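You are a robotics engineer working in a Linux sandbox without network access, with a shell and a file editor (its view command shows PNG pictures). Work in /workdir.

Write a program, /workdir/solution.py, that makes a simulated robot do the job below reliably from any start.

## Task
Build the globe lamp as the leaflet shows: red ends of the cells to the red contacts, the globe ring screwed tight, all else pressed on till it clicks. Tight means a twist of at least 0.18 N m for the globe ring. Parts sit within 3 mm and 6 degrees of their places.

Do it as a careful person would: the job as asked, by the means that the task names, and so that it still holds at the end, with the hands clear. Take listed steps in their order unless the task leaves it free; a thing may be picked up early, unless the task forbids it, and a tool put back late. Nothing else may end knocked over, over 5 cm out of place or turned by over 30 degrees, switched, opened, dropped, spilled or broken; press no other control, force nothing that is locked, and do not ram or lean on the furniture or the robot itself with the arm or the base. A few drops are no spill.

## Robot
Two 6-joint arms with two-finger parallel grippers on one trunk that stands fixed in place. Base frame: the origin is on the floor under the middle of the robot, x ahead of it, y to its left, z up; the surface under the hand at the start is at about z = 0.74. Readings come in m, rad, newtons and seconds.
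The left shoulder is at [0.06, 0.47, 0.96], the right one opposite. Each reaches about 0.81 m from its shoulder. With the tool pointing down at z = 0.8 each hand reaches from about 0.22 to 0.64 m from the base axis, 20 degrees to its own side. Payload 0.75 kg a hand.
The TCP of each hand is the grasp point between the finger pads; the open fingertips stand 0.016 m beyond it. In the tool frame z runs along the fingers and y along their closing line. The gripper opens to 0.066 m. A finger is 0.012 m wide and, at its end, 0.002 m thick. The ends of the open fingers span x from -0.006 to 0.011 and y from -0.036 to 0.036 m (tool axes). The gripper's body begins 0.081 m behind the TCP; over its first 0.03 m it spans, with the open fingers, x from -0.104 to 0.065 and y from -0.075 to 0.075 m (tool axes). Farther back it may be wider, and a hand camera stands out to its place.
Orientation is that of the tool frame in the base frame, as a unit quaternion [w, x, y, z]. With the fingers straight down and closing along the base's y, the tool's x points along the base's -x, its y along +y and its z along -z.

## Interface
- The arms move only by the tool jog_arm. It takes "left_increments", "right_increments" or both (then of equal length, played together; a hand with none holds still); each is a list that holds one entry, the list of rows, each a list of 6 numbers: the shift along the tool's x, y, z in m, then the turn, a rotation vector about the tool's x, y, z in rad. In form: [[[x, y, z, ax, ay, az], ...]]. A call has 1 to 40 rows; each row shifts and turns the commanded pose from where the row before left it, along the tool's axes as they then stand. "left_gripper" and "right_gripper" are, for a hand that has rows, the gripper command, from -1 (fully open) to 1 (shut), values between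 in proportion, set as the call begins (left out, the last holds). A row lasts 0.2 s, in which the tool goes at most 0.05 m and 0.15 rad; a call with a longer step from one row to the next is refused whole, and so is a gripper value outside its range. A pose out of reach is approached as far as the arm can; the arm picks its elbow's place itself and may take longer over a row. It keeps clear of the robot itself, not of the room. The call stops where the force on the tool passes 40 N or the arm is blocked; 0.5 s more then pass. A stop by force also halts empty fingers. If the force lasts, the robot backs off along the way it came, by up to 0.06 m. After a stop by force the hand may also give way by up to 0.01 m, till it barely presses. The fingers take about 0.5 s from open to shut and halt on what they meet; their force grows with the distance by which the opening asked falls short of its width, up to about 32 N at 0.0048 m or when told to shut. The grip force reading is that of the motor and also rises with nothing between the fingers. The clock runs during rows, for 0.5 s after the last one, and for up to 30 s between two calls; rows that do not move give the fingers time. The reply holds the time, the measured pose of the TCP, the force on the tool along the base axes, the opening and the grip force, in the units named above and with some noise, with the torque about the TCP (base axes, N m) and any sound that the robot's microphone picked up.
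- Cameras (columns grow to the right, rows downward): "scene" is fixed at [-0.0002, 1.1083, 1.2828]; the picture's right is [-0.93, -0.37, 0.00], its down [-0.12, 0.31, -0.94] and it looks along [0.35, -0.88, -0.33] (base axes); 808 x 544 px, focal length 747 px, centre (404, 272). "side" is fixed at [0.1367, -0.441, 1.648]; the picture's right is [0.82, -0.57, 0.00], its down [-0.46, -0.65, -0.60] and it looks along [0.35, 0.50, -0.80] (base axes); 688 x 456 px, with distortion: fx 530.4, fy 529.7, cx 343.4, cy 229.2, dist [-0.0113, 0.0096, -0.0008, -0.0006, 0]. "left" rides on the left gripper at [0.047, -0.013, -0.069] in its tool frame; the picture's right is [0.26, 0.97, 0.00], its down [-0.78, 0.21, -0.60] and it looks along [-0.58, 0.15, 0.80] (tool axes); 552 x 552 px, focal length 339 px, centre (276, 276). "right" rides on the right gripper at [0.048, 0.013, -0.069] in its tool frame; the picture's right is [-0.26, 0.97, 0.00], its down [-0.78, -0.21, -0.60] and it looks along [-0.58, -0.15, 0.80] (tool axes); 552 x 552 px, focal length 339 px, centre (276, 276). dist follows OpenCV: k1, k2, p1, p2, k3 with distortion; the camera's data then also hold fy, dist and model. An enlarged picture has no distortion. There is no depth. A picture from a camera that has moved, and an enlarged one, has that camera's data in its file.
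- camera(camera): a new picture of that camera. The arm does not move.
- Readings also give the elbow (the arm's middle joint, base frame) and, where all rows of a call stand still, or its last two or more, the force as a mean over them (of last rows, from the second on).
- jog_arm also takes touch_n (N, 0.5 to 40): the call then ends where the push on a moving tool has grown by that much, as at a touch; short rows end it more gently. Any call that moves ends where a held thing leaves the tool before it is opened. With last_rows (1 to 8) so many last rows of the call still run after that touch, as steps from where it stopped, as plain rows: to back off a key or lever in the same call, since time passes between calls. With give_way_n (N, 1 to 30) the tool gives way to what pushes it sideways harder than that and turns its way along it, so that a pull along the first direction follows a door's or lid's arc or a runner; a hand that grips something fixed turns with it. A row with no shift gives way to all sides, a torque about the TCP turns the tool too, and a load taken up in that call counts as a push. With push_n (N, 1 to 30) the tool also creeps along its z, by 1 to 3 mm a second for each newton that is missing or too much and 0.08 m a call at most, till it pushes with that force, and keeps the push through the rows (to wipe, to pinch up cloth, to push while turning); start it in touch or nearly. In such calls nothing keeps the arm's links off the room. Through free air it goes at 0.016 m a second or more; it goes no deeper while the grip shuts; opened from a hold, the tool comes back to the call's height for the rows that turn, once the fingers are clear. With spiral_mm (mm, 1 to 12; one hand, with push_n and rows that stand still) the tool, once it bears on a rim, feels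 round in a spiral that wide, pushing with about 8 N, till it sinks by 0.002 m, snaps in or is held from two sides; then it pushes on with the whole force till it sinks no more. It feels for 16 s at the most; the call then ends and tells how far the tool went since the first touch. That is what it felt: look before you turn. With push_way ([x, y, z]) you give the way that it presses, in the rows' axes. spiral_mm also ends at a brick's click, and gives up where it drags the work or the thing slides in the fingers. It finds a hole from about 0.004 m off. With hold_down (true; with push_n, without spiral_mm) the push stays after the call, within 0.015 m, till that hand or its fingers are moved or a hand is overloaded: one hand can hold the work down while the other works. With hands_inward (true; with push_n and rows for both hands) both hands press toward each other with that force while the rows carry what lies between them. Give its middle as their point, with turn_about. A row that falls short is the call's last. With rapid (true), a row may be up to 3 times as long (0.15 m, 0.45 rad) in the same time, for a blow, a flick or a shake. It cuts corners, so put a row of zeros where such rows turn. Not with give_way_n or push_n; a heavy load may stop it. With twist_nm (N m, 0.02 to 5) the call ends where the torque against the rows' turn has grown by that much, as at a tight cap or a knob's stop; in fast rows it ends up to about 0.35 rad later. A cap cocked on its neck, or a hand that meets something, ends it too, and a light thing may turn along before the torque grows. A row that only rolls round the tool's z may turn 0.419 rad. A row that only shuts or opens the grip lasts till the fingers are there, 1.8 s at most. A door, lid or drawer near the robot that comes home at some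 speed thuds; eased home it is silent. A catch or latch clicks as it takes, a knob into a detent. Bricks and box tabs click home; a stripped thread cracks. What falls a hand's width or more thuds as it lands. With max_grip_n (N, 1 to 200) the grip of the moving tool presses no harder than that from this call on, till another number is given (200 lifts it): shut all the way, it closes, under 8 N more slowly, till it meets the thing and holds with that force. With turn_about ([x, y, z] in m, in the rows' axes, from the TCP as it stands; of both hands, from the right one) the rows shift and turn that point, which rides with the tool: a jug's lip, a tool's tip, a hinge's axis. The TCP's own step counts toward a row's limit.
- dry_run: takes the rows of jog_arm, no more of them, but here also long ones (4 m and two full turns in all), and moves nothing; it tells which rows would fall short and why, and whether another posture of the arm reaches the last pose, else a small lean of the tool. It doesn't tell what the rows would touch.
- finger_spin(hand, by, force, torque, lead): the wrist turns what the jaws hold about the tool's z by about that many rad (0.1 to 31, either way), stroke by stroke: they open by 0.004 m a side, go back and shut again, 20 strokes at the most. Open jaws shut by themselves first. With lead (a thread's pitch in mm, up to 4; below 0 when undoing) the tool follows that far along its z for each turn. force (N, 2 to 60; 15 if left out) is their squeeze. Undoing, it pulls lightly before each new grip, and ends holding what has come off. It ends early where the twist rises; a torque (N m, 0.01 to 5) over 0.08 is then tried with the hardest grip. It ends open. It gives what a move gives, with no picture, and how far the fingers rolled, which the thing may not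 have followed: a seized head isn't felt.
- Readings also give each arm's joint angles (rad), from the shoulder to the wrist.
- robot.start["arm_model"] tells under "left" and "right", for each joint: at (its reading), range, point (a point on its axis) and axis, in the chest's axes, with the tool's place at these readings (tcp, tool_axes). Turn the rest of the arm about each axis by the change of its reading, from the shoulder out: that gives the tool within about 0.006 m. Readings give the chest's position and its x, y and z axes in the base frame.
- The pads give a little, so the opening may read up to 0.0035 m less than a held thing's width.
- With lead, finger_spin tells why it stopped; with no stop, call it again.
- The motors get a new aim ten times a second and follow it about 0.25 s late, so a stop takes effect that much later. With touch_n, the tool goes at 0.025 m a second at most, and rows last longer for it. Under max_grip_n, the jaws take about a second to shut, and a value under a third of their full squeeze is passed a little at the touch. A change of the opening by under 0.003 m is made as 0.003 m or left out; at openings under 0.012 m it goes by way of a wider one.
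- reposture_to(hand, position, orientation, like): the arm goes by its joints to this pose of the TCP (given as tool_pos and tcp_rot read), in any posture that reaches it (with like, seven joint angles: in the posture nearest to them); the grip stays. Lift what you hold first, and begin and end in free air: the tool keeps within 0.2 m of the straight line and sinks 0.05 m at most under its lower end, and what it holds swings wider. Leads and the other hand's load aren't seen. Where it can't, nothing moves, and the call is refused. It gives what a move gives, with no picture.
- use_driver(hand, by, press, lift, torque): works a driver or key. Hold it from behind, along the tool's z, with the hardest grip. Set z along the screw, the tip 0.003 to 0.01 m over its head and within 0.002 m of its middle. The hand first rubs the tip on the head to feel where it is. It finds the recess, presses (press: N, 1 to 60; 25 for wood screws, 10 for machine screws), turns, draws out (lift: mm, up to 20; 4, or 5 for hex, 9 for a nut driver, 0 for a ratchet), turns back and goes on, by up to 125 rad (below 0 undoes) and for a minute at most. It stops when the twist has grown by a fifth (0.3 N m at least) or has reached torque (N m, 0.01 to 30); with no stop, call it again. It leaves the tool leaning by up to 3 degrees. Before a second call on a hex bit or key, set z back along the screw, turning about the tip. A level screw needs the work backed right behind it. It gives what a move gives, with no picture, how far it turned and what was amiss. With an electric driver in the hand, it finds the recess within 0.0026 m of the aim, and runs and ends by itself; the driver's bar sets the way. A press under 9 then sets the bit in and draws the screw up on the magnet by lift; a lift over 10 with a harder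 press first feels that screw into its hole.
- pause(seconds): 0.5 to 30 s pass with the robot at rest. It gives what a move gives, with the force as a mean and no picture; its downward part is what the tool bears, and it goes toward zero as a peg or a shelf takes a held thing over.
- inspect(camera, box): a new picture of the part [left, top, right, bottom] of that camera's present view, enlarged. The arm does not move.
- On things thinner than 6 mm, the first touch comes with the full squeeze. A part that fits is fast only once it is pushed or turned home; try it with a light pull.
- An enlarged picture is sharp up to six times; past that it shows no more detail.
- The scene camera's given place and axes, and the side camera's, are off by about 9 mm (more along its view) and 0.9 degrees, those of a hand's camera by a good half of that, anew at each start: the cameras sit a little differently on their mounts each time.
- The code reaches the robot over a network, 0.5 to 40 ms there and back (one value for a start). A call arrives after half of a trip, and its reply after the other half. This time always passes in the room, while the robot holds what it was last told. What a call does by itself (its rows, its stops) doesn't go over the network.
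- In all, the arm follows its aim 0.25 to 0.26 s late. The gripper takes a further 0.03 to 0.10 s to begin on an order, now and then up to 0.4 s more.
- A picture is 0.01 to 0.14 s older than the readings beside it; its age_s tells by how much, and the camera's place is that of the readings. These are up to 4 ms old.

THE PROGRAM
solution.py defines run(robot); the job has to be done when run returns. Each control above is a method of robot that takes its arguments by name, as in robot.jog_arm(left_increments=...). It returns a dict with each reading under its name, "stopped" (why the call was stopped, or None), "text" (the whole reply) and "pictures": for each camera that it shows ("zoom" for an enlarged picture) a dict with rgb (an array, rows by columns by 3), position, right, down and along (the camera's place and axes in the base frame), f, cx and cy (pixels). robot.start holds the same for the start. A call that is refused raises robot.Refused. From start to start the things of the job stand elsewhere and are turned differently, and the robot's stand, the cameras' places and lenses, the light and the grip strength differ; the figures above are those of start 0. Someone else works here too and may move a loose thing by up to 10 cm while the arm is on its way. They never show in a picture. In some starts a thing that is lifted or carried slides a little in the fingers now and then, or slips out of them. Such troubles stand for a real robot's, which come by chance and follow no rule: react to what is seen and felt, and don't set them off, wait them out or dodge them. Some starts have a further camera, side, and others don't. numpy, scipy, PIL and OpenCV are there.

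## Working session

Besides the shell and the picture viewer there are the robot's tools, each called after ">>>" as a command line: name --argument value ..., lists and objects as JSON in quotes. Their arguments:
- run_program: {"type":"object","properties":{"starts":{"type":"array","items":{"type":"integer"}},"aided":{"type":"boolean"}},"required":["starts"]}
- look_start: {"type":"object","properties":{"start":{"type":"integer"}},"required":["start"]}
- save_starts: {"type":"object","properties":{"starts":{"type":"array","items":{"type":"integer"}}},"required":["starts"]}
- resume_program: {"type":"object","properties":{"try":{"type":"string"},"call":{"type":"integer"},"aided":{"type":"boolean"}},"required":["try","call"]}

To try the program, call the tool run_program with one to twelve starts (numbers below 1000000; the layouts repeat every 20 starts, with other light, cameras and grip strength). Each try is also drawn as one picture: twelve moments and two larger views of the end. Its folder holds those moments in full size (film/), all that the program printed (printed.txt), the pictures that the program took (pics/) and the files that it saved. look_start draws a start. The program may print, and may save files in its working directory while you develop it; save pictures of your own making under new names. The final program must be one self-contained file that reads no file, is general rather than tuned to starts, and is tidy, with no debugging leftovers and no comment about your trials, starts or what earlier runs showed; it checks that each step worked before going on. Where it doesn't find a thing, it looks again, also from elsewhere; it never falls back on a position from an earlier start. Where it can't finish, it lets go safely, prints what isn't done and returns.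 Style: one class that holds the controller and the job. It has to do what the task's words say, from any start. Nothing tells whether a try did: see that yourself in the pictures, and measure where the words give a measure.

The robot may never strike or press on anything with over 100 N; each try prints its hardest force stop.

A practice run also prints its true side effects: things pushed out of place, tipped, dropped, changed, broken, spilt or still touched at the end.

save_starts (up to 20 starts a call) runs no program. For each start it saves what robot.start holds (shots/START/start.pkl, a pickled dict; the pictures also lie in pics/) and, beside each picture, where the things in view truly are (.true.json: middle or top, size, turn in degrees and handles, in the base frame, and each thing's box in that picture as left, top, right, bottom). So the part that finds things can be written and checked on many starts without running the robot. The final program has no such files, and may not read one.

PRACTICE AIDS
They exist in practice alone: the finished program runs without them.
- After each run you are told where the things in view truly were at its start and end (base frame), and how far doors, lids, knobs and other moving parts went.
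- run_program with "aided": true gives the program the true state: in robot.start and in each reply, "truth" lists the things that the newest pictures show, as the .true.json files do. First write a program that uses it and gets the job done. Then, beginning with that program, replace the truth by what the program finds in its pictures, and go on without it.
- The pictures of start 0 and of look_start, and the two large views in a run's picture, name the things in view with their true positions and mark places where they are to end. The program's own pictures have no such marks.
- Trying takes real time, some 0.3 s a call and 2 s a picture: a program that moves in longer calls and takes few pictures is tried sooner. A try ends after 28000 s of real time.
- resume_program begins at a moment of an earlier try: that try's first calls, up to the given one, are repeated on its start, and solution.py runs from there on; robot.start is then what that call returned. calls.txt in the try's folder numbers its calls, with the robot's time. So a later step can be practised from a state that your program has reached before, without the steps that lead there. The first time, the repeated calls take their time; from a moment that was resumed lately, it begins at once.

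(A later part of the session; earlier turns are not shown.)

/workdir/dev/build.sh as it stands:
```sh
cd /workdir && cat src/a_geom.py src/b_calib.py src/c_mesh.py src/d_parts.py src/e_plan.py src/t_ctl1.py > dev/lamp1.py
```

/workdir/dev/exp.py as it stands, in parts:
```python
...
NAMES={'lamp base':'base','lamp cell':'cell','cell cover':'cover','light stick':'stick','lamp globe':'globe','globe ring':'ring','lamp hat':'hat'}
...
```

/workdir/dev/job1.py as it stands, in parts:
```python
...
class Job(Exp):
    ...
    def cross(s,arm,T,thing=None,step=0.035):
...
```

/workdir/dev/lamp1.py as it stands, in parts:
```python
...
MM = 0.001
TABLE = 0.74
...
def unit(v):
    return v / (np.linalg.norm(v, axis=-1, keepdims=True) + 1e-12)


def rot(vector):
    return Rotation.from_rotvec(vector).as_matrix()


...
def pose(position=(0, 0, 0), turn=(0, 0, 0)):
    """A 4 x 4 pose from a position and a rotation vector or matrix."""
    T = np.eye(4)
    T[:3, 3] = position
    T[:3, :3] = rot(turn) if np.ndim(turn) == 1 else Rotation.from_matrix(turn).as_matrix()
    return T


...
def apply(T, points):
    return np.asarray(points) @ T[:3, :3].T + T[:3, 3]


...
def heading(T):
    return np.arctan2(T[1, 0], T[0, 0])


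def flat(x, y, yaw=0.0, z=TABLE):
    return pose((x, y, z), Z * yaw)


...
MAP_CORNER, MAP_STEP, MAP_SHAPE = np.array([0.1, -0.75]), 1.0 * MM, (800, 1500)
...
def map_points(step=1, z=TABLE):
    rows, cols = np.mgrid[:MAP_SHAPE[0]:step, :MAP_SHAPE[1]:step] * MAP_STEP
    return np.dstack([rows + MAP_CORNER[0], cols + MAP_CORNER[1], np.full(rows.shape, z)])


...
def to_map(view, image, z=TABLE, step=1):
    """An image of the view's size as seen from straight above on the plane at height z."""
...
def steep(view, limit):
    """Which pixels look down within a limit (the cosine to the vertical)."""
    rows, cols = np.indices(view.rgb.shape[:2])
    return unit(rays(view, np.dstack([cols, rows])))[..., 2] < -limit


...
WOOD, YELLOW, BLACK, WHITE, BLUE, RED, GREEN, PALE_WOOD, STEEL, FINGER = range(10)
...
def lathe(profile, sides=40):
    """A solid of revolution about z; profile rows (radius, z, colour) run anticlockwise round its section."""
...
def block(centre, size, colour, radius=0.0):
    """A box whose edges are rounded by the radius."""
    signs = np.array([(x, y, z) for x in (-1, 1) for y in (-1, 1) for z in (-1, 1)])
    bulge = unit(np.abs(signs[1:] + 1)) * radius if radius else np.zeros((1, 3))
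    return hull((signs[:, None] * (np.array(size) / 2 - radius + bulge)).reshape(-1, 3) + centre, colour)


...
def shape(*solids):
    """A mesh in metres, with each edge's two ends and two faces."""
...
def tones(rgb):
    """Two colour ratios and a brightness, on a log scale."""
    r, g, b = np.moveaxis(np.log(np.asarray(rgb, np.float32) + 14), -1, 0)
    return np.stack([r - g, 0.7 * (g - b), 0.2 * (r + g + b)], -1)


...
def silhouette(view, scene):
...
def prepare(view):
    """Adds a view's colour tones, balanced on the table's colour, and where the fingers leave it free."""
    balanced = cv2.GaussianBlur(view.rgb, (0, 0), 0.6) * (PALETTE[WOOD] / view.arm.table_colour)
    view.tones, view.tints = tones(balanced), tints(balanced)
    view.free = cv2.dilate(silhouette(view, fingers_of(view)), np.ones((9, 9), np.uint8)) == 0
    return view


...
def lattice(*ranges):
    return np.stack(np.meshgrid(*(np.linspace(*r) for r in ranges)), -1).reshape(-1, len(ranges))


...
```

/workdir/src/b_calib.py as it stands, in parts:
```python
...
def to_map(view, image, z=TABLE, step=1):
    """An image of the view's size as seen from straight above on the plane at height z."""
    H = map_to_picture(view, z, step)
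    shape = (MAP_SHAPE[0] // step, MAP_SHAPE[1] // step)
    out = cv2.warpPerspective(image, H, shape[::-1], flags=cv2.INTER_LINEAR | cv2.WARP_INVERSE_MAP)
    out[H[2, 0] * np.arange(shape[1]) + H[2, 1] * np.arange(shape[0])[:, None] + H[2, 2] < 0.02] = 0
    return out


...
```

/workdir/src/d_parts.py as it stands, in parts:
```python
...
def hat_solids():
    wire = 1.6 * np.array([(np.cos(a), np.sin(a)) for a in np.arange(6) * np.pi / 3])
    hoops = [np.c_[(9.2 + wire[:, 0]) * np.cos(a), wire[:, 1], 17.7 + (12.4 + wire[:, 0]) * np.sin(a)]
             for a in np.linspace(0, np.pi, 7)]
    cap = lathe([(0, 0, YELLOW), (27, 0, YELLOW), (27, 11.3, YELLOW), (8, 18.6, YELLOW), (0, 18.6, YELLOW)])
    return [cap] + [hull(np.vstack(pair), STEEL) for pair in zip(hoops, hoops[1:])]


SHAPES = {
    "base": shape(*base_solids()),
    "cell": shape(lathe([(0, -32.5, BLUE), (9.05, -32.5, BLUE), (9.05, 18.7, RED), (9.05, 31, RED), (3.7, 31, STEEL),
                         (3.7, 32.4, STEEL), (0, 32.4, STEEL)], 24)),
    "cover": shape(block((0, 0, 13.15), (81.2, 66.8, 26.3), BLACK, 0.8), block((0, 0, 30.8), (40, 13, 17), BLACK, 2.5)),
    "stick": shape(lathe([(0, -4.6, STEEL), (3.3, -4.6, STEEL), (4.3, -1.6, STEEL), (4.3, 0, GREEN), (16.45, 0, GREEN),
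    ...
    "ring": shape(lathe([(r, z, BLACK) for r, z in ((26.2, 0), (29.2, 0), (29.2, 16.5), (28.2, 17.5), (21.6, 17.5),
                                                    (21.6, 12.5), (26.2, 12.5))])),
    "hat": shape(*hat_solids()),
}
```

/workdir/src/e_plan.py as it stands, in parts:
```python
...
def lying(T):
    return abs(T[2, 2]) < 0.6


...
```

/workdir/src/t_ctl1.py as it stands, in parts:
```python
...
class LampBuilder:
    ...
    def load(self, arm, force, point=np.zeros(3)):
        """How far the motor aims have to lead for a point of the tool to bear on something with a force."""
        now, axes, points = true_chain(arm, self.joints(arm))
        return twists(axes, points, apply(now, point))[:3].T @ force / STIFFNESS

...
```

```bash
cd /workdir && python3 - <<'E'
p='src/d_parts.py'; s=open(p).read()
s=s.replace('''    "hat": shape(*hat_solids()),
}''','''    "hat": shape(*hat_solids()),
    "leaflet": shape(*[block((0, 96.5 + 5 * k, 4.4 + 17.3 * k), (420, 193 - 10 * k, 17.3), WHITE) for k in range(16)]),
    "wooden ring": shape(lathe([(0, 0, PALE_WOOD), (21.8, 0, PALE_WOOD), (21.8, 10, PALE_WOOD), (4.8, 10, BLACK),
                                (0, 10, BLACK)], 28)),
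    "cell rest": shape(block((0, 0, 4), (60, 42, 8), PALE_WOOD),
                       *[block((x, y, 10.5), (7, 4, 5), PALE_WOOD) for x in (-20, 20) for y in (-11, 11)]),
}''')
s=s.replace("(21.6, 12.5), (26.2, 12.5))","(21.6, 14.5), (26.2, 14.5))")
open(p,'w').write(s)
E
cat > src/f_find.py <<'E'


# ---------------------------------------------------------------- finding things on the table

# The bounds of each colour's three tones.
BOUNDS = {WOOD: ((0.3, 0.62), (0.14, 0.4), (2, 3.1)), YELLOW: ((0.1, 0.7), (0.45, 9), (0, 9)),
          BLACK: ((-0.1, 0.34), (-0.07, 0.19), (0, 2.68)), WHITE: ((-0.1, 0.3), (-0.07, 0.24), (2.68, 9)),
          BLUE: ((-9, 0.1), (-9, -0.07), (0, 9)), RED: ((0.7, 9), (-9, 0.45), (0, 9)), GREEN: ((-9, 0.05), (0.12, 9), (0, 9)),
          PALE_WOOD: ((0.3, 0.6), (0.18, 0.42), (2.7, 9)), STEEL: ((-0.1, 0.3), (-0.07, 0.45), (0, 9))}
SEARCH_STEP = 3


def likeness(view, colour):
    low, high = np.float32(BOUNDS[colour]).T
    inside = np.minimum(view.tones - low, high - view.tones) / np.float32((0.08, 0.06, 0.25))
    return cv2.GaussianBlur(np.clip(inside.min(2) + 0.5, 0, 1), (0, 0), 1.2)


def colour_maps(views, colour, heights, hiders=()):
    """For each height, a map of the share of the views that show a colour there."""
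    shown = 0
    for view in views:
        usable = (view.free & steep(view, 0.35) & (silhouette(view, hiders) == 0)).astype(np.float32)
        both = np.dstack([likeness(view, colour) * usable, usable])
        shown = shown + np.array([to_map(view, both, z, SEARCH_STEP) for z in heights])
    return shown[..., 0] / (shown[..., 1] + 0.2)


def probes(mesh, rest):
    """Points of a resting shape that have to show their colour, and points round it that must not."""
    corners, random = apply(rest, mesh.points)[mesh.faces], np.random.default_rng(0)
    normals = np.cross(corners[:, 1] - corners[:, 0], corners[:, 2] - corners[:, 0])
    area = np.linalg.norm(normals, axis=1) * (unit(normals)[:, 2] > -0.2) * (corners[..., 2].min(1) < TABLE + 0.1)
    shares = np.bincount(mesh.colours, area)
    found = []
    for colour in np.flatnonzero(shares):
        mine = area * (mesh.colours == colour)
        faces = corners[random.choice(len(area), 50, p=mine / mine.sum())]
        points = (faces * random.dirichlet((1, 1, 1), 50)[..., None]).sum(1)
        found.append((colour, shares[colour] ** 0.5 / np.sqrt(shares).sum(), points))
    ground = corners.reshape(-1, 3)[:, :2]
    rim = np.vstack([ground + 7 * MM * np.array([np.cos(a), np.sin(a)]) for a in np.arange(8) * np.pi / 4])
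    rim = rim[np.tile(ConvexHull(rim).vertices, 2)]
    way = np.r_[0, np.cumsum(np.linalg.norm(np.diff(rim, axis=0), axis=1))]
    around = [np.interp(np.linspace(0, way[len(rim) // 2], 50), way, rim[:, k]) for k in (0, 1)]
    return found + [(shares.argmax(), -1, np.c_[np.transpose(around), np.full(50, corners[..., 2].min() + 6 * MM)])]


def sweep(views, mesh, rest, turns, hiders):
    """Slides and turns a resting shape over the whole table; gives its best score and pose.
    hiders(colour) is the known scene that may show that colour too."""
    step, pad = SEARCH_STEP * MAP_STEP, 110
    layers = []
    for colour, weight, points in probes(mesh, rest):
        heights, levels = np.unique(np.round(points[:, 2] / 0.004) * 0.004, return_inverse=True)
        maps = colour_maps(views, colour, heights, hiders(colour)) * np.float32(weight / len(points))
        maps = np.pad(maps, ((0, 0), (pad, pad), (pad, pad)))
        layers += [(maps[level], point) for level, point in zip(levels, points)]
    rows, cols = np.array(MAP_SHAPE) // SEARCH_STEP
    x, y = np.moveaxis(map_points(SEARCH_STEP)[:rows, :cols, :2], 2, 0)
    allowed, best = (x > 0.2) & (np.abs(y) < 0.68), (-np.inf, None)
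    for yaw in np.arange(turns) * 2 * np.pi / turns:
        score, turn = np.zeros((rows, cols), np.float32), rot(Z * yaw)
        for layer, point in layers:
            i, j = np.round((turn @ point)[:2] / step).astype(int) + pad
            score += layer[i:i + rows, j:j + cols]
        k = (score * allowed).argmax()
        if score.flat[k] > best[0]:
            best = score.flat[k], flat(x.flat[k], y.flat[k], yaw, 0) @ rest
    return best
E
sed -i 's#src/e_plan.py src/t_ctl1.py#src/e_plan.py src/f_find.py src/t_ctl1.py#' dev/build.sh; sh dev/build.sh; cd dev; cat > t11.py <<'E'
from exp import *
import sys
np.set_printoptions(precision=1)
def rest(z=0,tilt=0): return flat(0,0)@pose((0,0,z*MM),Y*np.radians(tilt))
R={'leaflet':([rest()],120),'base':([rest()],72),'cover':([rest()],36),'globe':([rest(),rest(24.7,92.8)],24),'hat':([rest()],24),'cell':([rest(17,90),rest(9,90)],36),'ring':([rest()],1),'stick':([rest(16.2,100.6)],36),'wooden ring':([rest()],1)}
N={**NAMES,'wooden ring':'wooden ring','lamp leaflet':'leaflet'}
for S in map(int,sys.argv[1:]):
    d=pickle.load(open(f'cache/views{S}.pkl','rb')); V=[prepare(v) for v in d['views']]; t0=time.time()
    tr=[t for v in V for t in v.truth]+d['truth']; found=[]; out=[]
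    for k in ('leaflet','base','cover','globe','hat','cell','cell','ring','stick','wooden ring'):
        m=SHAPES[k]; hid=lambda c:[(SHAPES[f],T) for f,T in found if f=='leaflet' or c in SHAPES[f].colours]
        res=[sweep(V,m,r,R[k][1],hid) for r in R[k][0]]; sc,T=max(res,key=lambda x:x[0]); found.append((k,T))
        c=apply(T,(m.points.min(0)+m.points.max(0))/2); t=min([t for t in tr if N.get(t['name'])==k],key=lambda t:np.linalg.norm(c-t['centre']))
        yaw=np.degrees(np.arctan2(T[1,2],T[0,2]) if lying(T) else heading(T))
        out.append('%s %s d%.0f a%.0f'%(k[:4],'/'.join('%.2f'%r[0] for r in res),np.linalg.norm((c-t['centre'])[:2])*1000,(yaw-t['yaw']+180)%360-180))
    print(S,'%.0fs'%(time.time()-t0),' | '.join(out),flush=True)
E
export OMP_NUM_THREADS=1 OPENBLAS_NUM_THREADS=1; python3 t11.py 20 21 22 23 24 > o1.txt & python3 t11.py 25 26 27 28 29 > o2.txt; wait; cat o1.txt o2.txt
```

```text
20 74s leaf 0.55 d129 a3 | base 0.32 d4 a0 | cove 0.56 d8 a-176 | glob 0.66/0.55 d6 a62 | hat 0.57 d6 a-4 | cell 0.59/0.52 d4 a4 | cell 0.58/0.52 d4 a4 | ring 0.53 d7 a-17 | stic 0.54 d8 a-106 | wood 0.21 d6 a80
21 81s leaf 0.58 d20 a19 | base 0.24 d785 a-116 | cove 0.57 d3 a-2 | glob 0.70/0.64 d3 a-112 | hat 0.55 d6 a159 | cell 0.64/0.55 d2 a-1 | cell 0.63/0.55 d3 a-1 | ring 0.44 d7 a-168 | stic 0.52 d6 a-46 | wood 0.26 d10 a103
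22 83s leaf 0.63 d104 a8 | base 0.27 d7 a0 | cove 0.42 d5 a-179 | glob 0.63/0.53 d2 a-131 | hat 0.51 d5 a178 | cell 0.59/0.42 d4 a-3 | cell 0.53/0.38 d6 a-3 | ring 0.46 d3 a108 | stic 0.57 d4 a-53 | wood 0.33 d7 a96
23 80s leaf 0.52 d127 a-57 | base 0.32 d4 a-2 | cove 0.44 d7 a2 | glob 0.66/0.57 d748 a-87 | hat 0.59 d6 a-157 | cell 0.58/0.50 d5 a-5 | cell 0.51/0.44 d4 a-5 | ring 0.52 d3 a-69 | stic 0.56 d7 a-53 | wood 0.25 d11 a93
24 80s leaf 0.58 d14 a-180 | base 0.27 d4 a2 | cove 0.53 d2 a3 | glob 0.71/0.67 d2 a110 | hat 0.54 d4 a-14 | cell 0.56/0.40 d4 a-6 | cell 0.53/0.38 d2 a-6 | ring 0.52 d1 a-46 | stic 0.60 d4 a17 | wood 0.24 d4 a76
25 77s leaf 0.54 d141 a-57 | base 0.37 d4 a1 | cove 0.54 d9 a-176 | glob 0.64/0.50 d5 a44 | hat 0.58 d5 a-174 | cell 0.60/0.43 d7 a-1 | cell 0.56/0.42 d9 a-1 | ring 0.56 d7 a-88 | stic 0.52 d299 a157 | wood 0.24 d6 a86
26 79s leaf 0.66 d24 a-180 | base 0.34 d9 a-1 | cove 0.44 d7 a-172 | glob 0.65/0.61 d10 a108 | hat 0.47 d11 a-148 | cell 0.58/0.42 d7 a-1 | cell 0.57/0.42 d7 a-1 | ring 0.55 d8 a-106 | stic 0.53 d8 a52 | wood 0.30 d13 a91
27 83s leaf 0.67 d32 a-172 | base 0.34 d6 a0 | cove 0.48 d7 a-178 | glob 0.65/0.51 d2 a-60 | hat 0.57 d2 a-169 | cell 0.53/0.39 d3 a5 | cell 0.52/0.39 d2 a5 | ring 0.51 d5 a16 | stic 0.60 d3 a-52 | wood 0.28 d7 a95
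28 80s leaf 0.56 d15 a179 | base 0.39 d4 a-1 | cove 0.47 d4 a-177 | glob 0.69/0.58 d5 a134 | hat 0.53 d4 a-7 | cell 0.62/0.46 d4 a-0 | cell 0.56/0.44 d5 a-0 | ring 0.50 d1 a151 | stic 0.61 d4 a-69 | wood 0.26 d6 a87
29 81s leaf 0.60 d106 a173 | base 0.30 d6 a-1 | cove 0.43 d6 a1 | glob 0.68/0.54 d7 a102 | hat 0.41 d7 a58 | cell 0.62/0.45 d6 a-6 | cell 0.61/0.45 d7 a-6 | ring 0.52 d3 a-125 | stic 0.53 d6 a-51 | wood 0.28 d7 a83
```

```bash
cd /workdir && python3 - <<'E'
p='src/f_find.py'; s=open(p).read()
a=s.index('def likeness'); b=s.index('def probes')
s=s[:a]+'''def halved(view):
    """A view at half its size, free only where it looks down at the table."""
    small = SimpleNamespace(rgb=cv2.pyrDown(view.rgb), tones=cv2.pyrDown(view.tones), C=view.C, K=np.diag([0.5, 0.5, 1]) @ view.K)
    small.free = view.free[::2, ::2] & steep(small, 0.35)
    return small


def likeness(view, colour):
    shares = [np.minimum(tone - low, high - tone) / softness
              for tone, (low, high), softness in zip(cv2.split(view.tones), BOUNDS[colour], (0.08, 0.06, 0.25))]
    return np.clip(np.min(shares, axis=0) + 0.5, 0, 1)


def colour_maps(views, colour, heights, hiders=()):
    """For each height, a map of the share of the views that show a colour there."""
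    shown = np.zeros((len(heights), *np.array(MAP_SHAPE) // SEARCH_STEP, 2), np.float32)
    for view in views:
        usable = (view.free & (silhouette(view, hiders) == 0)).astype(np.float32)
        both = cv2.merge([likeness(view, colour) * usable, usable])
        for level, z in enumerate(heights):
            shown[level] += to_map(view, both, z, SEARCH_STEP)
    return shown[..., 0] / (shown[..., 1] + 0.2)


'''+s[b:]
s=s.replace('def sweep(views, mesh, rest, turns, hiders):','def sweep(views, mesh, rest, yaws, hiders):').replace('for yaw in np.arange(turns) * 2 * np.pi / turns:','for yaw in yaws:')
open(p,'w').write(s)
p='src/b_calib.py'; s=open(p).read()
s=s.replace('''    out[H[2, 0] * np.arange(shape[1]) + H[2, 1] * np.arange(shape[0])[:, None] + H[2, 2] < 0.02] = 0
    return out''','''    ahead = np.float32(H[2, 0] * np.arange(shape[1])) + np.float32(H[2, 1] * np.arange(shape[0]) + H[2, 2])[:, None] > 0.02
    return cv2.copyTo(out, ahead.view(np.uint8))''')
open(p,'w').write(s)
E
sh dev/build.sh; cd dev; cat > t11.py <<'E'
from exp import *
import sys
np.set_printoptions(precision=1)
def rest(z=0,tilt=0): return flat(0,0)@pose((0,0,z*MM),Y*np.radians(tilt))
tn=lambda n:np.arange(n)*2*np.pi/n
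R={'leaflet':([rest()],np.radians(np.arange(-150,-30,2))),'base':([rest()],tn(72)),'cover':([rest()],tn(36)),'globe':([rest(),rest(24.7,92.8)],tn(24)),'hat':([rest()],tn(24)),'cell':([rest(17,90),rest(9,90)],tn(36)),'ring':([rest()],[0]),'stick':([rest(16.2,100.6)],tn(36)),'wooden ring':([rest()],[0])}
FOOT=shape(block((0,5,4),(420,10,8),WHITE))
N={**NAMES,'wooden ring':'wooden ring','lamp leaflet':'leaflet'}
for S in map(int,sys.argv[1:]):
    d=pickle.load(open(f'cache/views{S}.pkl','rb')); V=[prepare(v) for v in d['views']]; t0=time.time(); H=[halved(v) for v in V]
    tr=[t for v in V for t in v.truth]+d['truth']; found=[]; out=[]
    for k in ('leaflet','base','cover','globe','hat','cell','cell','ring','stick','wooden ring'):
        m=SHAPES[k]; hid=lambda c:[(SHAPES[f],T) for f,T in found if f=='leaflet' or c in SHAPES[f].colours]
        res=[sweep(H,FOOT if k=='leaflet' else m,r,R[k][1],hid) for r in R[k][0]]; sc,T=max(res,key=lambda x:x[0]); found.append((k,T))
        c=apply(T,(m.points.min(0)+m.points.max(0))/2); t=min([t for t in tr if N.get(t['name'])==k],key=lambda t:np.linalg.norm(c-t['centre']))
        yaw=np.degrees(np.arctan2(T[1,2],T[0,2]) if lying(T) else heading(T))
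        out.append('%s %s d%.0f a%.0f'%(k[:4],'/'.join('%.2f'%r[0] for r in res),np.linalg.norm((c-t['centre'])[:2])*1000,(yaw-t['yaw']+180)%360-180))
    print(S,'%.0fs'%(time.time()-t0),' | '.join(out),flush=True)
E
export OMP_NUM_THREADS=1 OPENBLAS_NUM_THREADS=1; python3 t11.py 20 21 22 23 24 > o1.txt & python3 t11.py 25 26 27 28 29 > o2.txt; wait; cat o1.txt o2.txt
```

```text
20 31s leaf 0.43 d48 a1 | base 0.32 d4 a0 | cove 0.58 d8 a-176 | glob 0.67/0.55 d6 a62 | hat 0.58 d6 a-4 | cell 0.61/0.53 d4 a4 | cell 0.60/0.53 d4 a4 | ring 0.56 d7 a-17 | stic 0.56 d8 a-106 | wood 0.21 d6 a80
21 30s leaf 0.43 d168 a19 | base 0.24 d365 a9 | cove 0.59 d3 a-2 | glob 0.71/0.64 d3 a-112 | hat 0.57 d6 a159 | cell 0.65/0.56 d2 a-1 | cell 0.64/0.56 d3 a-1 | ring 0.46 d7 a-168 | stic 0.53 d530 a154 | wood 0.26 d10 a103
22 30s leaf 0.46 d197 a8 | base 0.27 d4 a0 | cove 0.44 d5 a-179 | glob 0.68/0.54 d337 a64 | hat 0.51 d5 a178 | cell 0.63/0.43 d4 a-3 | cell 0.57/0.40 d6 a-3 | ring 0.50 d3 a108 | stic 0.59 d4 a-53 | wood 0.32 d7 a96
23 30s leaf 0.37 d27 a-2 | base 0.33 d6 a3 | cove 0.47 d8 a2 | glob 0.68/0.57 d6 a-27 | hat 0.61 d6 a-157 | cell 0.59/0.51 d5 a-5 | cell 0.52/0.45 d4 a-5 | ring 0.57 d3 a-69 | stic 0.58 d7 a-53 | wood 0.26 d11 a93
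24 28s leaf 0.44 d179 a-12 | base 0.28 d2 a2 | cove 0.54 d2 a3 | glob 0.72/0.68 d2 a110 | hat 0.55 d4 a-14 | cell 0.58/0.41 d4 a-6 | cell 0.55/0.39 d2 a-6 | ring 0.56 d1 a-46 | stic 0.62 d4 a17 | wood 0.24 d6 a76
25 30s leaf 0.39 d45 a2 | base 0.35 d8 a1 | cove 0.55 d9 a-176 | glob 0.65/0.60 d5 a44 | hat 0.59 d5 a-159 | cell 0.62/0.44 d7 a-1 | cell 0.58/0.44 d9 a-1 | ring 0.60 d7 a-88 | stic 0.58 d6 a-53 | wood 0.24 d4 a86
26 30s leaf 0.41 d191 a0 | base 0.33 d9 a-1 | cove 0.46 d7 a178 | glob 0.67/0.63 d10 a108 | hat 0.48 d11 a-13 | cell 0.60/0.43 d7 a-1 | cell 0.60/0.43 d7 a-1 | ring 0.59 d8 a-106 | stic 0.54 d8 a52 | wood 0.30 d13 a91
27 29s leaf 0.43 d174 a8 | base 0.34 d6 a0 | cove 0.49 d7 a-178 | glob 0.68/0.53 d439 a75 | hat 0.58 d2 a-169 | cell 0.54/0.41 d3 a5 | cell 0.53/0.41 d2 a5 | ring 0.54 d5 a16 | stic 0.61 d3 a-52 | wood 0.27 d7 a95
28 29s leaf 0.41 d176 a-13 | base 0.39 d4 a-1 | cove 0.48 d4 a-177 | glob 0.70/0.59 d5 a134 | hat 0.53 d4 a8 | cell 0.63/0.47 d4 a-0 | cell 0.57/0.44 d5 a-0 | ring 0.54 d1 a151 | stic 0.64 d4 a-69 | wood 0.26 d6 a87
29 30s leaf 0.46 d180 a-7 | base 0.29 d6 a-1 | cove 0.44 d6 a1 | glob 0.69/0.54 d7 a102 | hat 0.42 d7 a103 | cell 0.64/0.47 d6 a-6 | cell 0.63/0.46 d7 a-6 | ring 0.56 d3 a-125 | stic 0.56 d6 a-51 | wood 0.27 d7 a83
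```

```bash
cd /workdir && python3 - <<'E'
p='src/f_find.py'; s=open(p).read()
a=s.index('def colour_maps')
s=s[:a]+'''def colour_maps(views, colour, heights, hiders=()):
    """For each height, a map of the share of the views that show a colour there; a half where none looks."""
    shown = np.zeros((len(heights), *np.array(MAP_SHAPE) // SEARCH_STEP, 2), np.float32)
    for view in views:
        usable = (view.free & (silhouette(view, hiders) == 0)).astype(np.float32)
        both = cv2.merge([likeness(view, colour) * usable, usable])
        for level, z in enumerate(heights):
            shown[level] += to_map(view, both, z, SEARCH_STEP)
    return (shown[..., 0] + 0.05) / (shown[..., 1] + 0.1)


def probes(mesh, rest, count=60):
    """Groups (colour, weight, points) of a resting shape; the last lies round it and must not show its colour."""
    corners, random = apply(rest, mesh.points)[mesh.faces], np.random.default_rng(0)
    normals = np.cross(corners[:, 1] - corners[:, 0], corners[:, 2] - corners[:, 0])
    area = np.linalg.norm(normals, axis=1) * (unit(normals)[:, 2] > -0.2)
    shares, groups = np.sqrt(np.bincount(mesh.colours, area)), []
    for colour in np.flatnonzero(shares):
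        mine = area * (mesh.colours == colour)
        faces = corners[random.choice(len(area), count, p=mine / mine.sum())]
        groups.append((colour, shares[colour] / shares.sum(), (faces * random.dirichlet((1, 1, 1), count)[..., None]).sum(1)))
    rim = np.vstack([corners.reshape(-1, 3)[:, :2] + 8 * MM * rot(Z * k * np.pi / 4)[0, :2] for k in range(8)])
    rim = rim[np.tile(ConvexHull(rim).vertices, 2)]
    way = np.r_[0, np.cumsum(np.linalg.norm(np.diff(rim, axis=0), axis=1))]
    around = [np.interp(np.linspace(0, way[len(rim) // 2], count), way, rim[:, k]) for k in (0, 1)]
    return groups + [(shares.argmax(), -1, np.c_[np.transpose(around), np.full(count, corners[..., 2].min() + 6 * MM)])]


def sweep(views, mesh, rest, yaws, hiders):
    """Slides and turns a resting shape over the whole table; gives its best score and pose.
    hiders(colour) is the known scene that may show that colour too."""
    pad, groups = 80, []
    for colour, weight, points in probes(mesh, rest):
        heights, levels = np.unique(np.round(points[:, 2] / 0.005) * 0.005, return_inverse=True)
        maps = np.pad(colour_maps(views, colour, heights, hiders(colour)), ((0, 0), (pad, pad), (pad, pad)), constant_values=0.5)
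        groups.append((maps if weight > 0 else 1 - maps, abs(weight), levels, points))
    rows, cols = np.array(MAP_SHAPE) // SEARCH_STEP
    x, y = np.moveaxis(map_points(SEARCH_STEP)[:rows, :cols, :2], 2, 0)
    allowed, best = (x > 0.2) & (x < 0.85) & (np.abs(y) < 0.68), (-1, None)
    for yaw in yaws:
        score = allowed.astype(np.float32)
        for maps, weight, levels, points in groups:
            total = np.zeros_like(score)
            for level, (i, j, _) in zip(levels, np.round(points @ rot(Z * yaw).T / (SEARCH_STEP * MAP_STEP)).astype(int) + pad):
                total += maps[level, i:i + rows, j:j + cols]
            score *= (total / len(points) + 0.01) ** np.float32(weight)
        k = score.argmax()
        if score.flat[k] > best[0]:
            best = score.flat[k], flat(x.flat[k], y.flat[k], yaw, 0) @ rest
    return best
'''
open(p,'w').write(s)
E
sh dev/build.sh; cd dev; export OMP_NUM_THREADS=1 OPENBLAS_NUM_THREADS=1; python3 t11.py 20 21 22 23 24 > o1.txt & python3 t11.py 25 26 27 28 29 > o2.txt; wait; cat o1.txt o2.txt
```

```text
20 28s leaf 0.50 d69 a1 | base 0.39 d258 a145 | cove 0.66 d8 a-176 | glob 0.71/0.67 d4 a77 | hat 0.68 d6 a-4 | cell 0.52/0.48 d4 a4 | cell 0.50/0.46 d4 a4 | ring 0.63 d7 a-17 | stic 0.62 d6 a-106 | wood 0.36 d377 a80
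21 24s leaf 0.48 d57 a-1 | base 0.39 d199 a-21 | cove 0.68 d3 a-2 | glob 0.76/0.68 d3 a-67 | hat 0.67 d5 a-156 | cell 0.58/0.52 d3 a-1 | cell 0.55/0.49 d2 a-1 | ring 0.56 d9 a-168 | stic 0.58 d7 a-36 | wood 0.34 d481 a103
22 26s leaf 0.50 d65 a0 | base 0.39 d333 a75 | cove 0.60 d9 a-179 | glob 0.69/0.66 d4 a169 | hat 0.61 d5 a-32 | cell 0.56/0.44 d4 a-3 | cell 0.49/0.44 d6 a7 | ring 0.60 d5 a108 | stic 0.63 d4 a-63 | wood 0.36 d397 a96
23 28s leaf 0.48 d48 a0 | base 0.40 d4 a-2 | cove 0.61 d8 a2 | glob 0.74/0.69 d6 a63 | hat 0.67 d6 a-142 | cell 0.49/0.43 d5 a5 | cell 0.46/0.42 d4 a5 | ring 0.62 d4 a-69 | stic 0.63 d7 a-53 | wood 0.35 d352 a93
24 28s leaf 0.49 d61 a-2 | base 0.39 d289 a82 | cove 0.63 d1 a-177 | glob 0.76/0.73 d2 a35 | hat 0.62 d4 a1 | cell 0.51/0.42 d4 a4 | cell 0.51/0.42 d4 a-6 | ring 0.62 d1 a-46 | stic 0.69 d5 a17 | wood 0.34 d258 a76
25 28s leaf 0.50 d60 a0 | base 0.39 d6 a1 | cove 0.65 d9 a174 | glob 0.70/0.65 d5 a-31 | hat 0.70 d5 a156 | cell 0.51/0.42 d7 a-1 | cell 0.49/0.40 d9 a-1 | ring 0.65 d4 a-88 | stic 0.61 d9 a-53 | wood 0.36 d364 a86
26 29s leaf 0.51 d43 a0 | base 0.39 d280 a29 | cove 0.61 d8 a-2 | glob 0.72/0.72 d10 a-57 | hat 0.59 d11 a-88 | cell 0.51/0.40 d7 a-1 | cell 0.51/0.42 d7 a-1 | ring 0.68 d10 a-106 | stic 0.59 d10 a42 | wood 0.35 d471 a91
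27 26s leaf 0.50 d63 a0 | base 0.39 d303 a85 | cove 0.60 d10 a-178 | glob 0.71/0.67 d2 a165 | hat 0.66 d2 a-139 | cell 0.49/0.42 d3 a5 | cell 0.49/0.42 d2 a5 | ring 0.60 d5 a16 | stic 0.69 d3 a-52 | wood 0.35 d292 a95
28 28s leaf 0.48 d54 a-1 | base 0.43 d4 a-1 | cove 0.64 d2 a3 | glob 0.75/0.72 d5 a179 | hat 0.61 d4 a173 | cell 0.53/0.43 d6 a-0 | cell 0.51/0.43 d4 a-0 | ring 0.63 d2 a151 | stic 0.69 d4 a-69 | wood 0.35 d367 a87
29 25s leaf 0.48 d53 a-1 | base 0.39 d338 a129 | cove 0.59 d6 a-179 | glob 0.75/0.66 d7 a132 | hat 0.52 d7 a118 | cell 0.52/0.42 d7 a4 | cell 0.52/0.42 d7 a4 | ring 0.66 d4 a-125 | stic 0.61 d6 a-51 | wood 0.33 d295 a83
```

```bash
cd /workdir && python3 - <<'E'
p='src/f_find.py'; s=open(p).read()
s=s.replace('''a colour there; a half where none looks."""''','''a colour there."""''').replace("return (shown[..., 0] + 0.05) / (shown[..., 1] + 0.1)","return shown[..., 0] / (shown[..., 1] + 0.1)")
s=s.replace('''def sweep(views, mesh, rest, yaws, hiders):
    """Slides and turns a resting shape over the whole table; gives its best score and pose.''','''def leaflet_probes():
    face = lattice((-0.205, 0.205, 42), (0.004, 0.008, 2), (TABLE + 0.005, TABLE + 0.005, 1))
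    beside = lattice((-0.222, 0.222, 2), (0.005, 0.03, 6), (TABLE, TABLE, 1))
    beside[:, 2] += 1.7 * beside[:, 1]
    return [(WHITE, 1, face), (WHITE, -1, np.vstack([beside, face[::2] - (0, 0.012, 0.005)]))]


def sweep(views, wanted, yaws, hiders):
    """Slides and turns groups of probes over the whole table; gives the best score and that motion.''')
s=s.replace("in probes(mesh, rest):","in wanted:").replace(", constant_values=0.5)",")").replace("flat(x.flat[k], y.flat[k], yaw, 0) @ rest","flat(x.flat[k], y.flat[k], yaw, 0)")
open(p,'w').write(s)
p='dev/t11.py'; s=open(p).read()
s=s.replace("res=[sweep(H,FOOT if k=='leaflet' else m,r,R[k][1],hid) for r in R[k][0]]","res=[(sc,T@r) for r in R[k][0] for sc,T in [sweep(H,leaflet_probes() if k=='leaflet' else probes(m,r),R[k][1],hid)]]")
open(p,'w').write(s)
E
sh dev/build.sh; cd dev; export OMP_NUM_THREADS=1 OPENBLAS_NUM_THREADS=1; python3 t11.py 20 21 22 23 24 > o1.txt & python3 t11.py 25 26 27 28 29 > o2.txt; wait; cat o1.txt o2.txt
```

```text
20 29s leaf 0.99 d6 a1 | base 0.37 d4 a0 | cove 0.67 d8 a-176 | glob 0.72/0.67 d4 a77 | hat 0.68 d6 a-4 | cell 0.51/0.48 d4 a4 | cell 0.48/0.44 d4 a4 | ring 0.63 d7 a-17 | stic 0.62 d6 a-106 | wood 0.26 d781 a80
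21 26s leaf 1.00 d8 a-1 | base 0.27 d2 a4 | cove 0.68 d3 a-2 | glob 0.76/0.68 d3 a-67 | hat 0.67 d5 a-156 | cell 0.57/0.51 d3 a-1 | cell 0.54/0.48 d2 a-1 | ring 0.56 d9 a-168 | stic 0.58 d7 a-36 | wood 0.26 d12 a103
22 29s leaf 0.99 d6 a0 | base 0.34 d9 a0 | cove 0.61 d9 a-179 | glob 0.70/0.66 d4 a169 | hat 0.61 d5 a-32 | cell 0.55/0.43 d4 a-3 | cell 0.47/0.43 d6 a7 | ring 0.60 d5 a108 | stic 0.62 d4 a-63 | wood 0.30 d7 a96
23 30s leaf 0.92 d12 a-2 | base 0.39 d4 a-2 | cove 0.61 d8 a2 | glob 0.74/0.69 d6 a63 | hat 0.67 d6 a-142 | cell 0.46/0.41 d5 a5 | cell 0.43/0.41 d4 a5 | ring 0.62 d4 a-69 | stic 0.63 d7 a-53 | wood 0.25 d8 a93
24 28s leaf 0.99 d3 a0 | base 0.34 d2 a-3 | cove 0.63 d1 a-177 | glob 0.76/0.73 d2 a35 | hat 0.62 d4 a1 | cell 0.49/0.41 d4 a-6 | cell 0.49/0.41 d4 a4 | ring 0.62 d1 a-46 | stic 0.69 d5 a17 | wood 0.30 d841 a76
25 27s leaf 0.98 d10 a0 | base 0.39 d6 a1 | cove 0.65 d9 a174 | glob 0.70/0.65 d5 a-31 | hat 0.70 d5 a156 | cell 0.49/0.42 d7 a-1 | cell 0.46/0.39 d9 a-1 | ring 0.65 d4 a-88 | stic 0.61 d9 a-53 | wood 0.27 d836 a86
26 27s leaf 0.99 d12 a-2 | base 0.38 d9 a-1 | cove 0.61 d8 a-2 | glob 0.73/0.73 d10 a-57 | hat 0.59 d11 a-88 | cell 0.49/0.38 d7 a-1 | cell 0.48/0.38 d7 a-1 | ring 0.68 d10 a-106 | stic 0.59 d10 a42 | wood 0.30 d538 a91
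27 27s leaf 0.99 d5 a0 | base 0.37 d6 a0 | cove 0.60 d10 a-178 | glob 0.71/0.66 d2 a165 | hat 0.65 d2 a-139 | cell 0.46/0.41 d2 a5 | cell 0.46/0.40 d3 a5 | ring 0.60 d5 a16 | stic 0.69 d3 a-52 | wood 0.31 d544 a95
28 28s leaf 0.93 d2 a-1 | base 0.43 d4 a-1 | cove 0.64 d2 a3 | glob 0.75/0.72 d5 a179 | hat 0.61 d4 a173 | cell 0.52/0.43 d6 a-0 | cell 0.49/0.38 d6 a-0 | ring 0.63 d2 a151 | stic 0.68 d4 a-69 | wood 0.27 d838 a87
29 31s leaf 0.98 d7 a-1 | base 0.34 d6 a-1 | cove 0.59 d6 a-179 | glob 0.75/0.66 d7 a132 | hat 0.53 d7 a118 | cell 0.50/0.40 d7 a4 | cell 0.49/0.40 d7 a4 | ring 0.66 d4 a-125 | stic 0.61 d6 a-51 | wood 0.30 d7 a83
```

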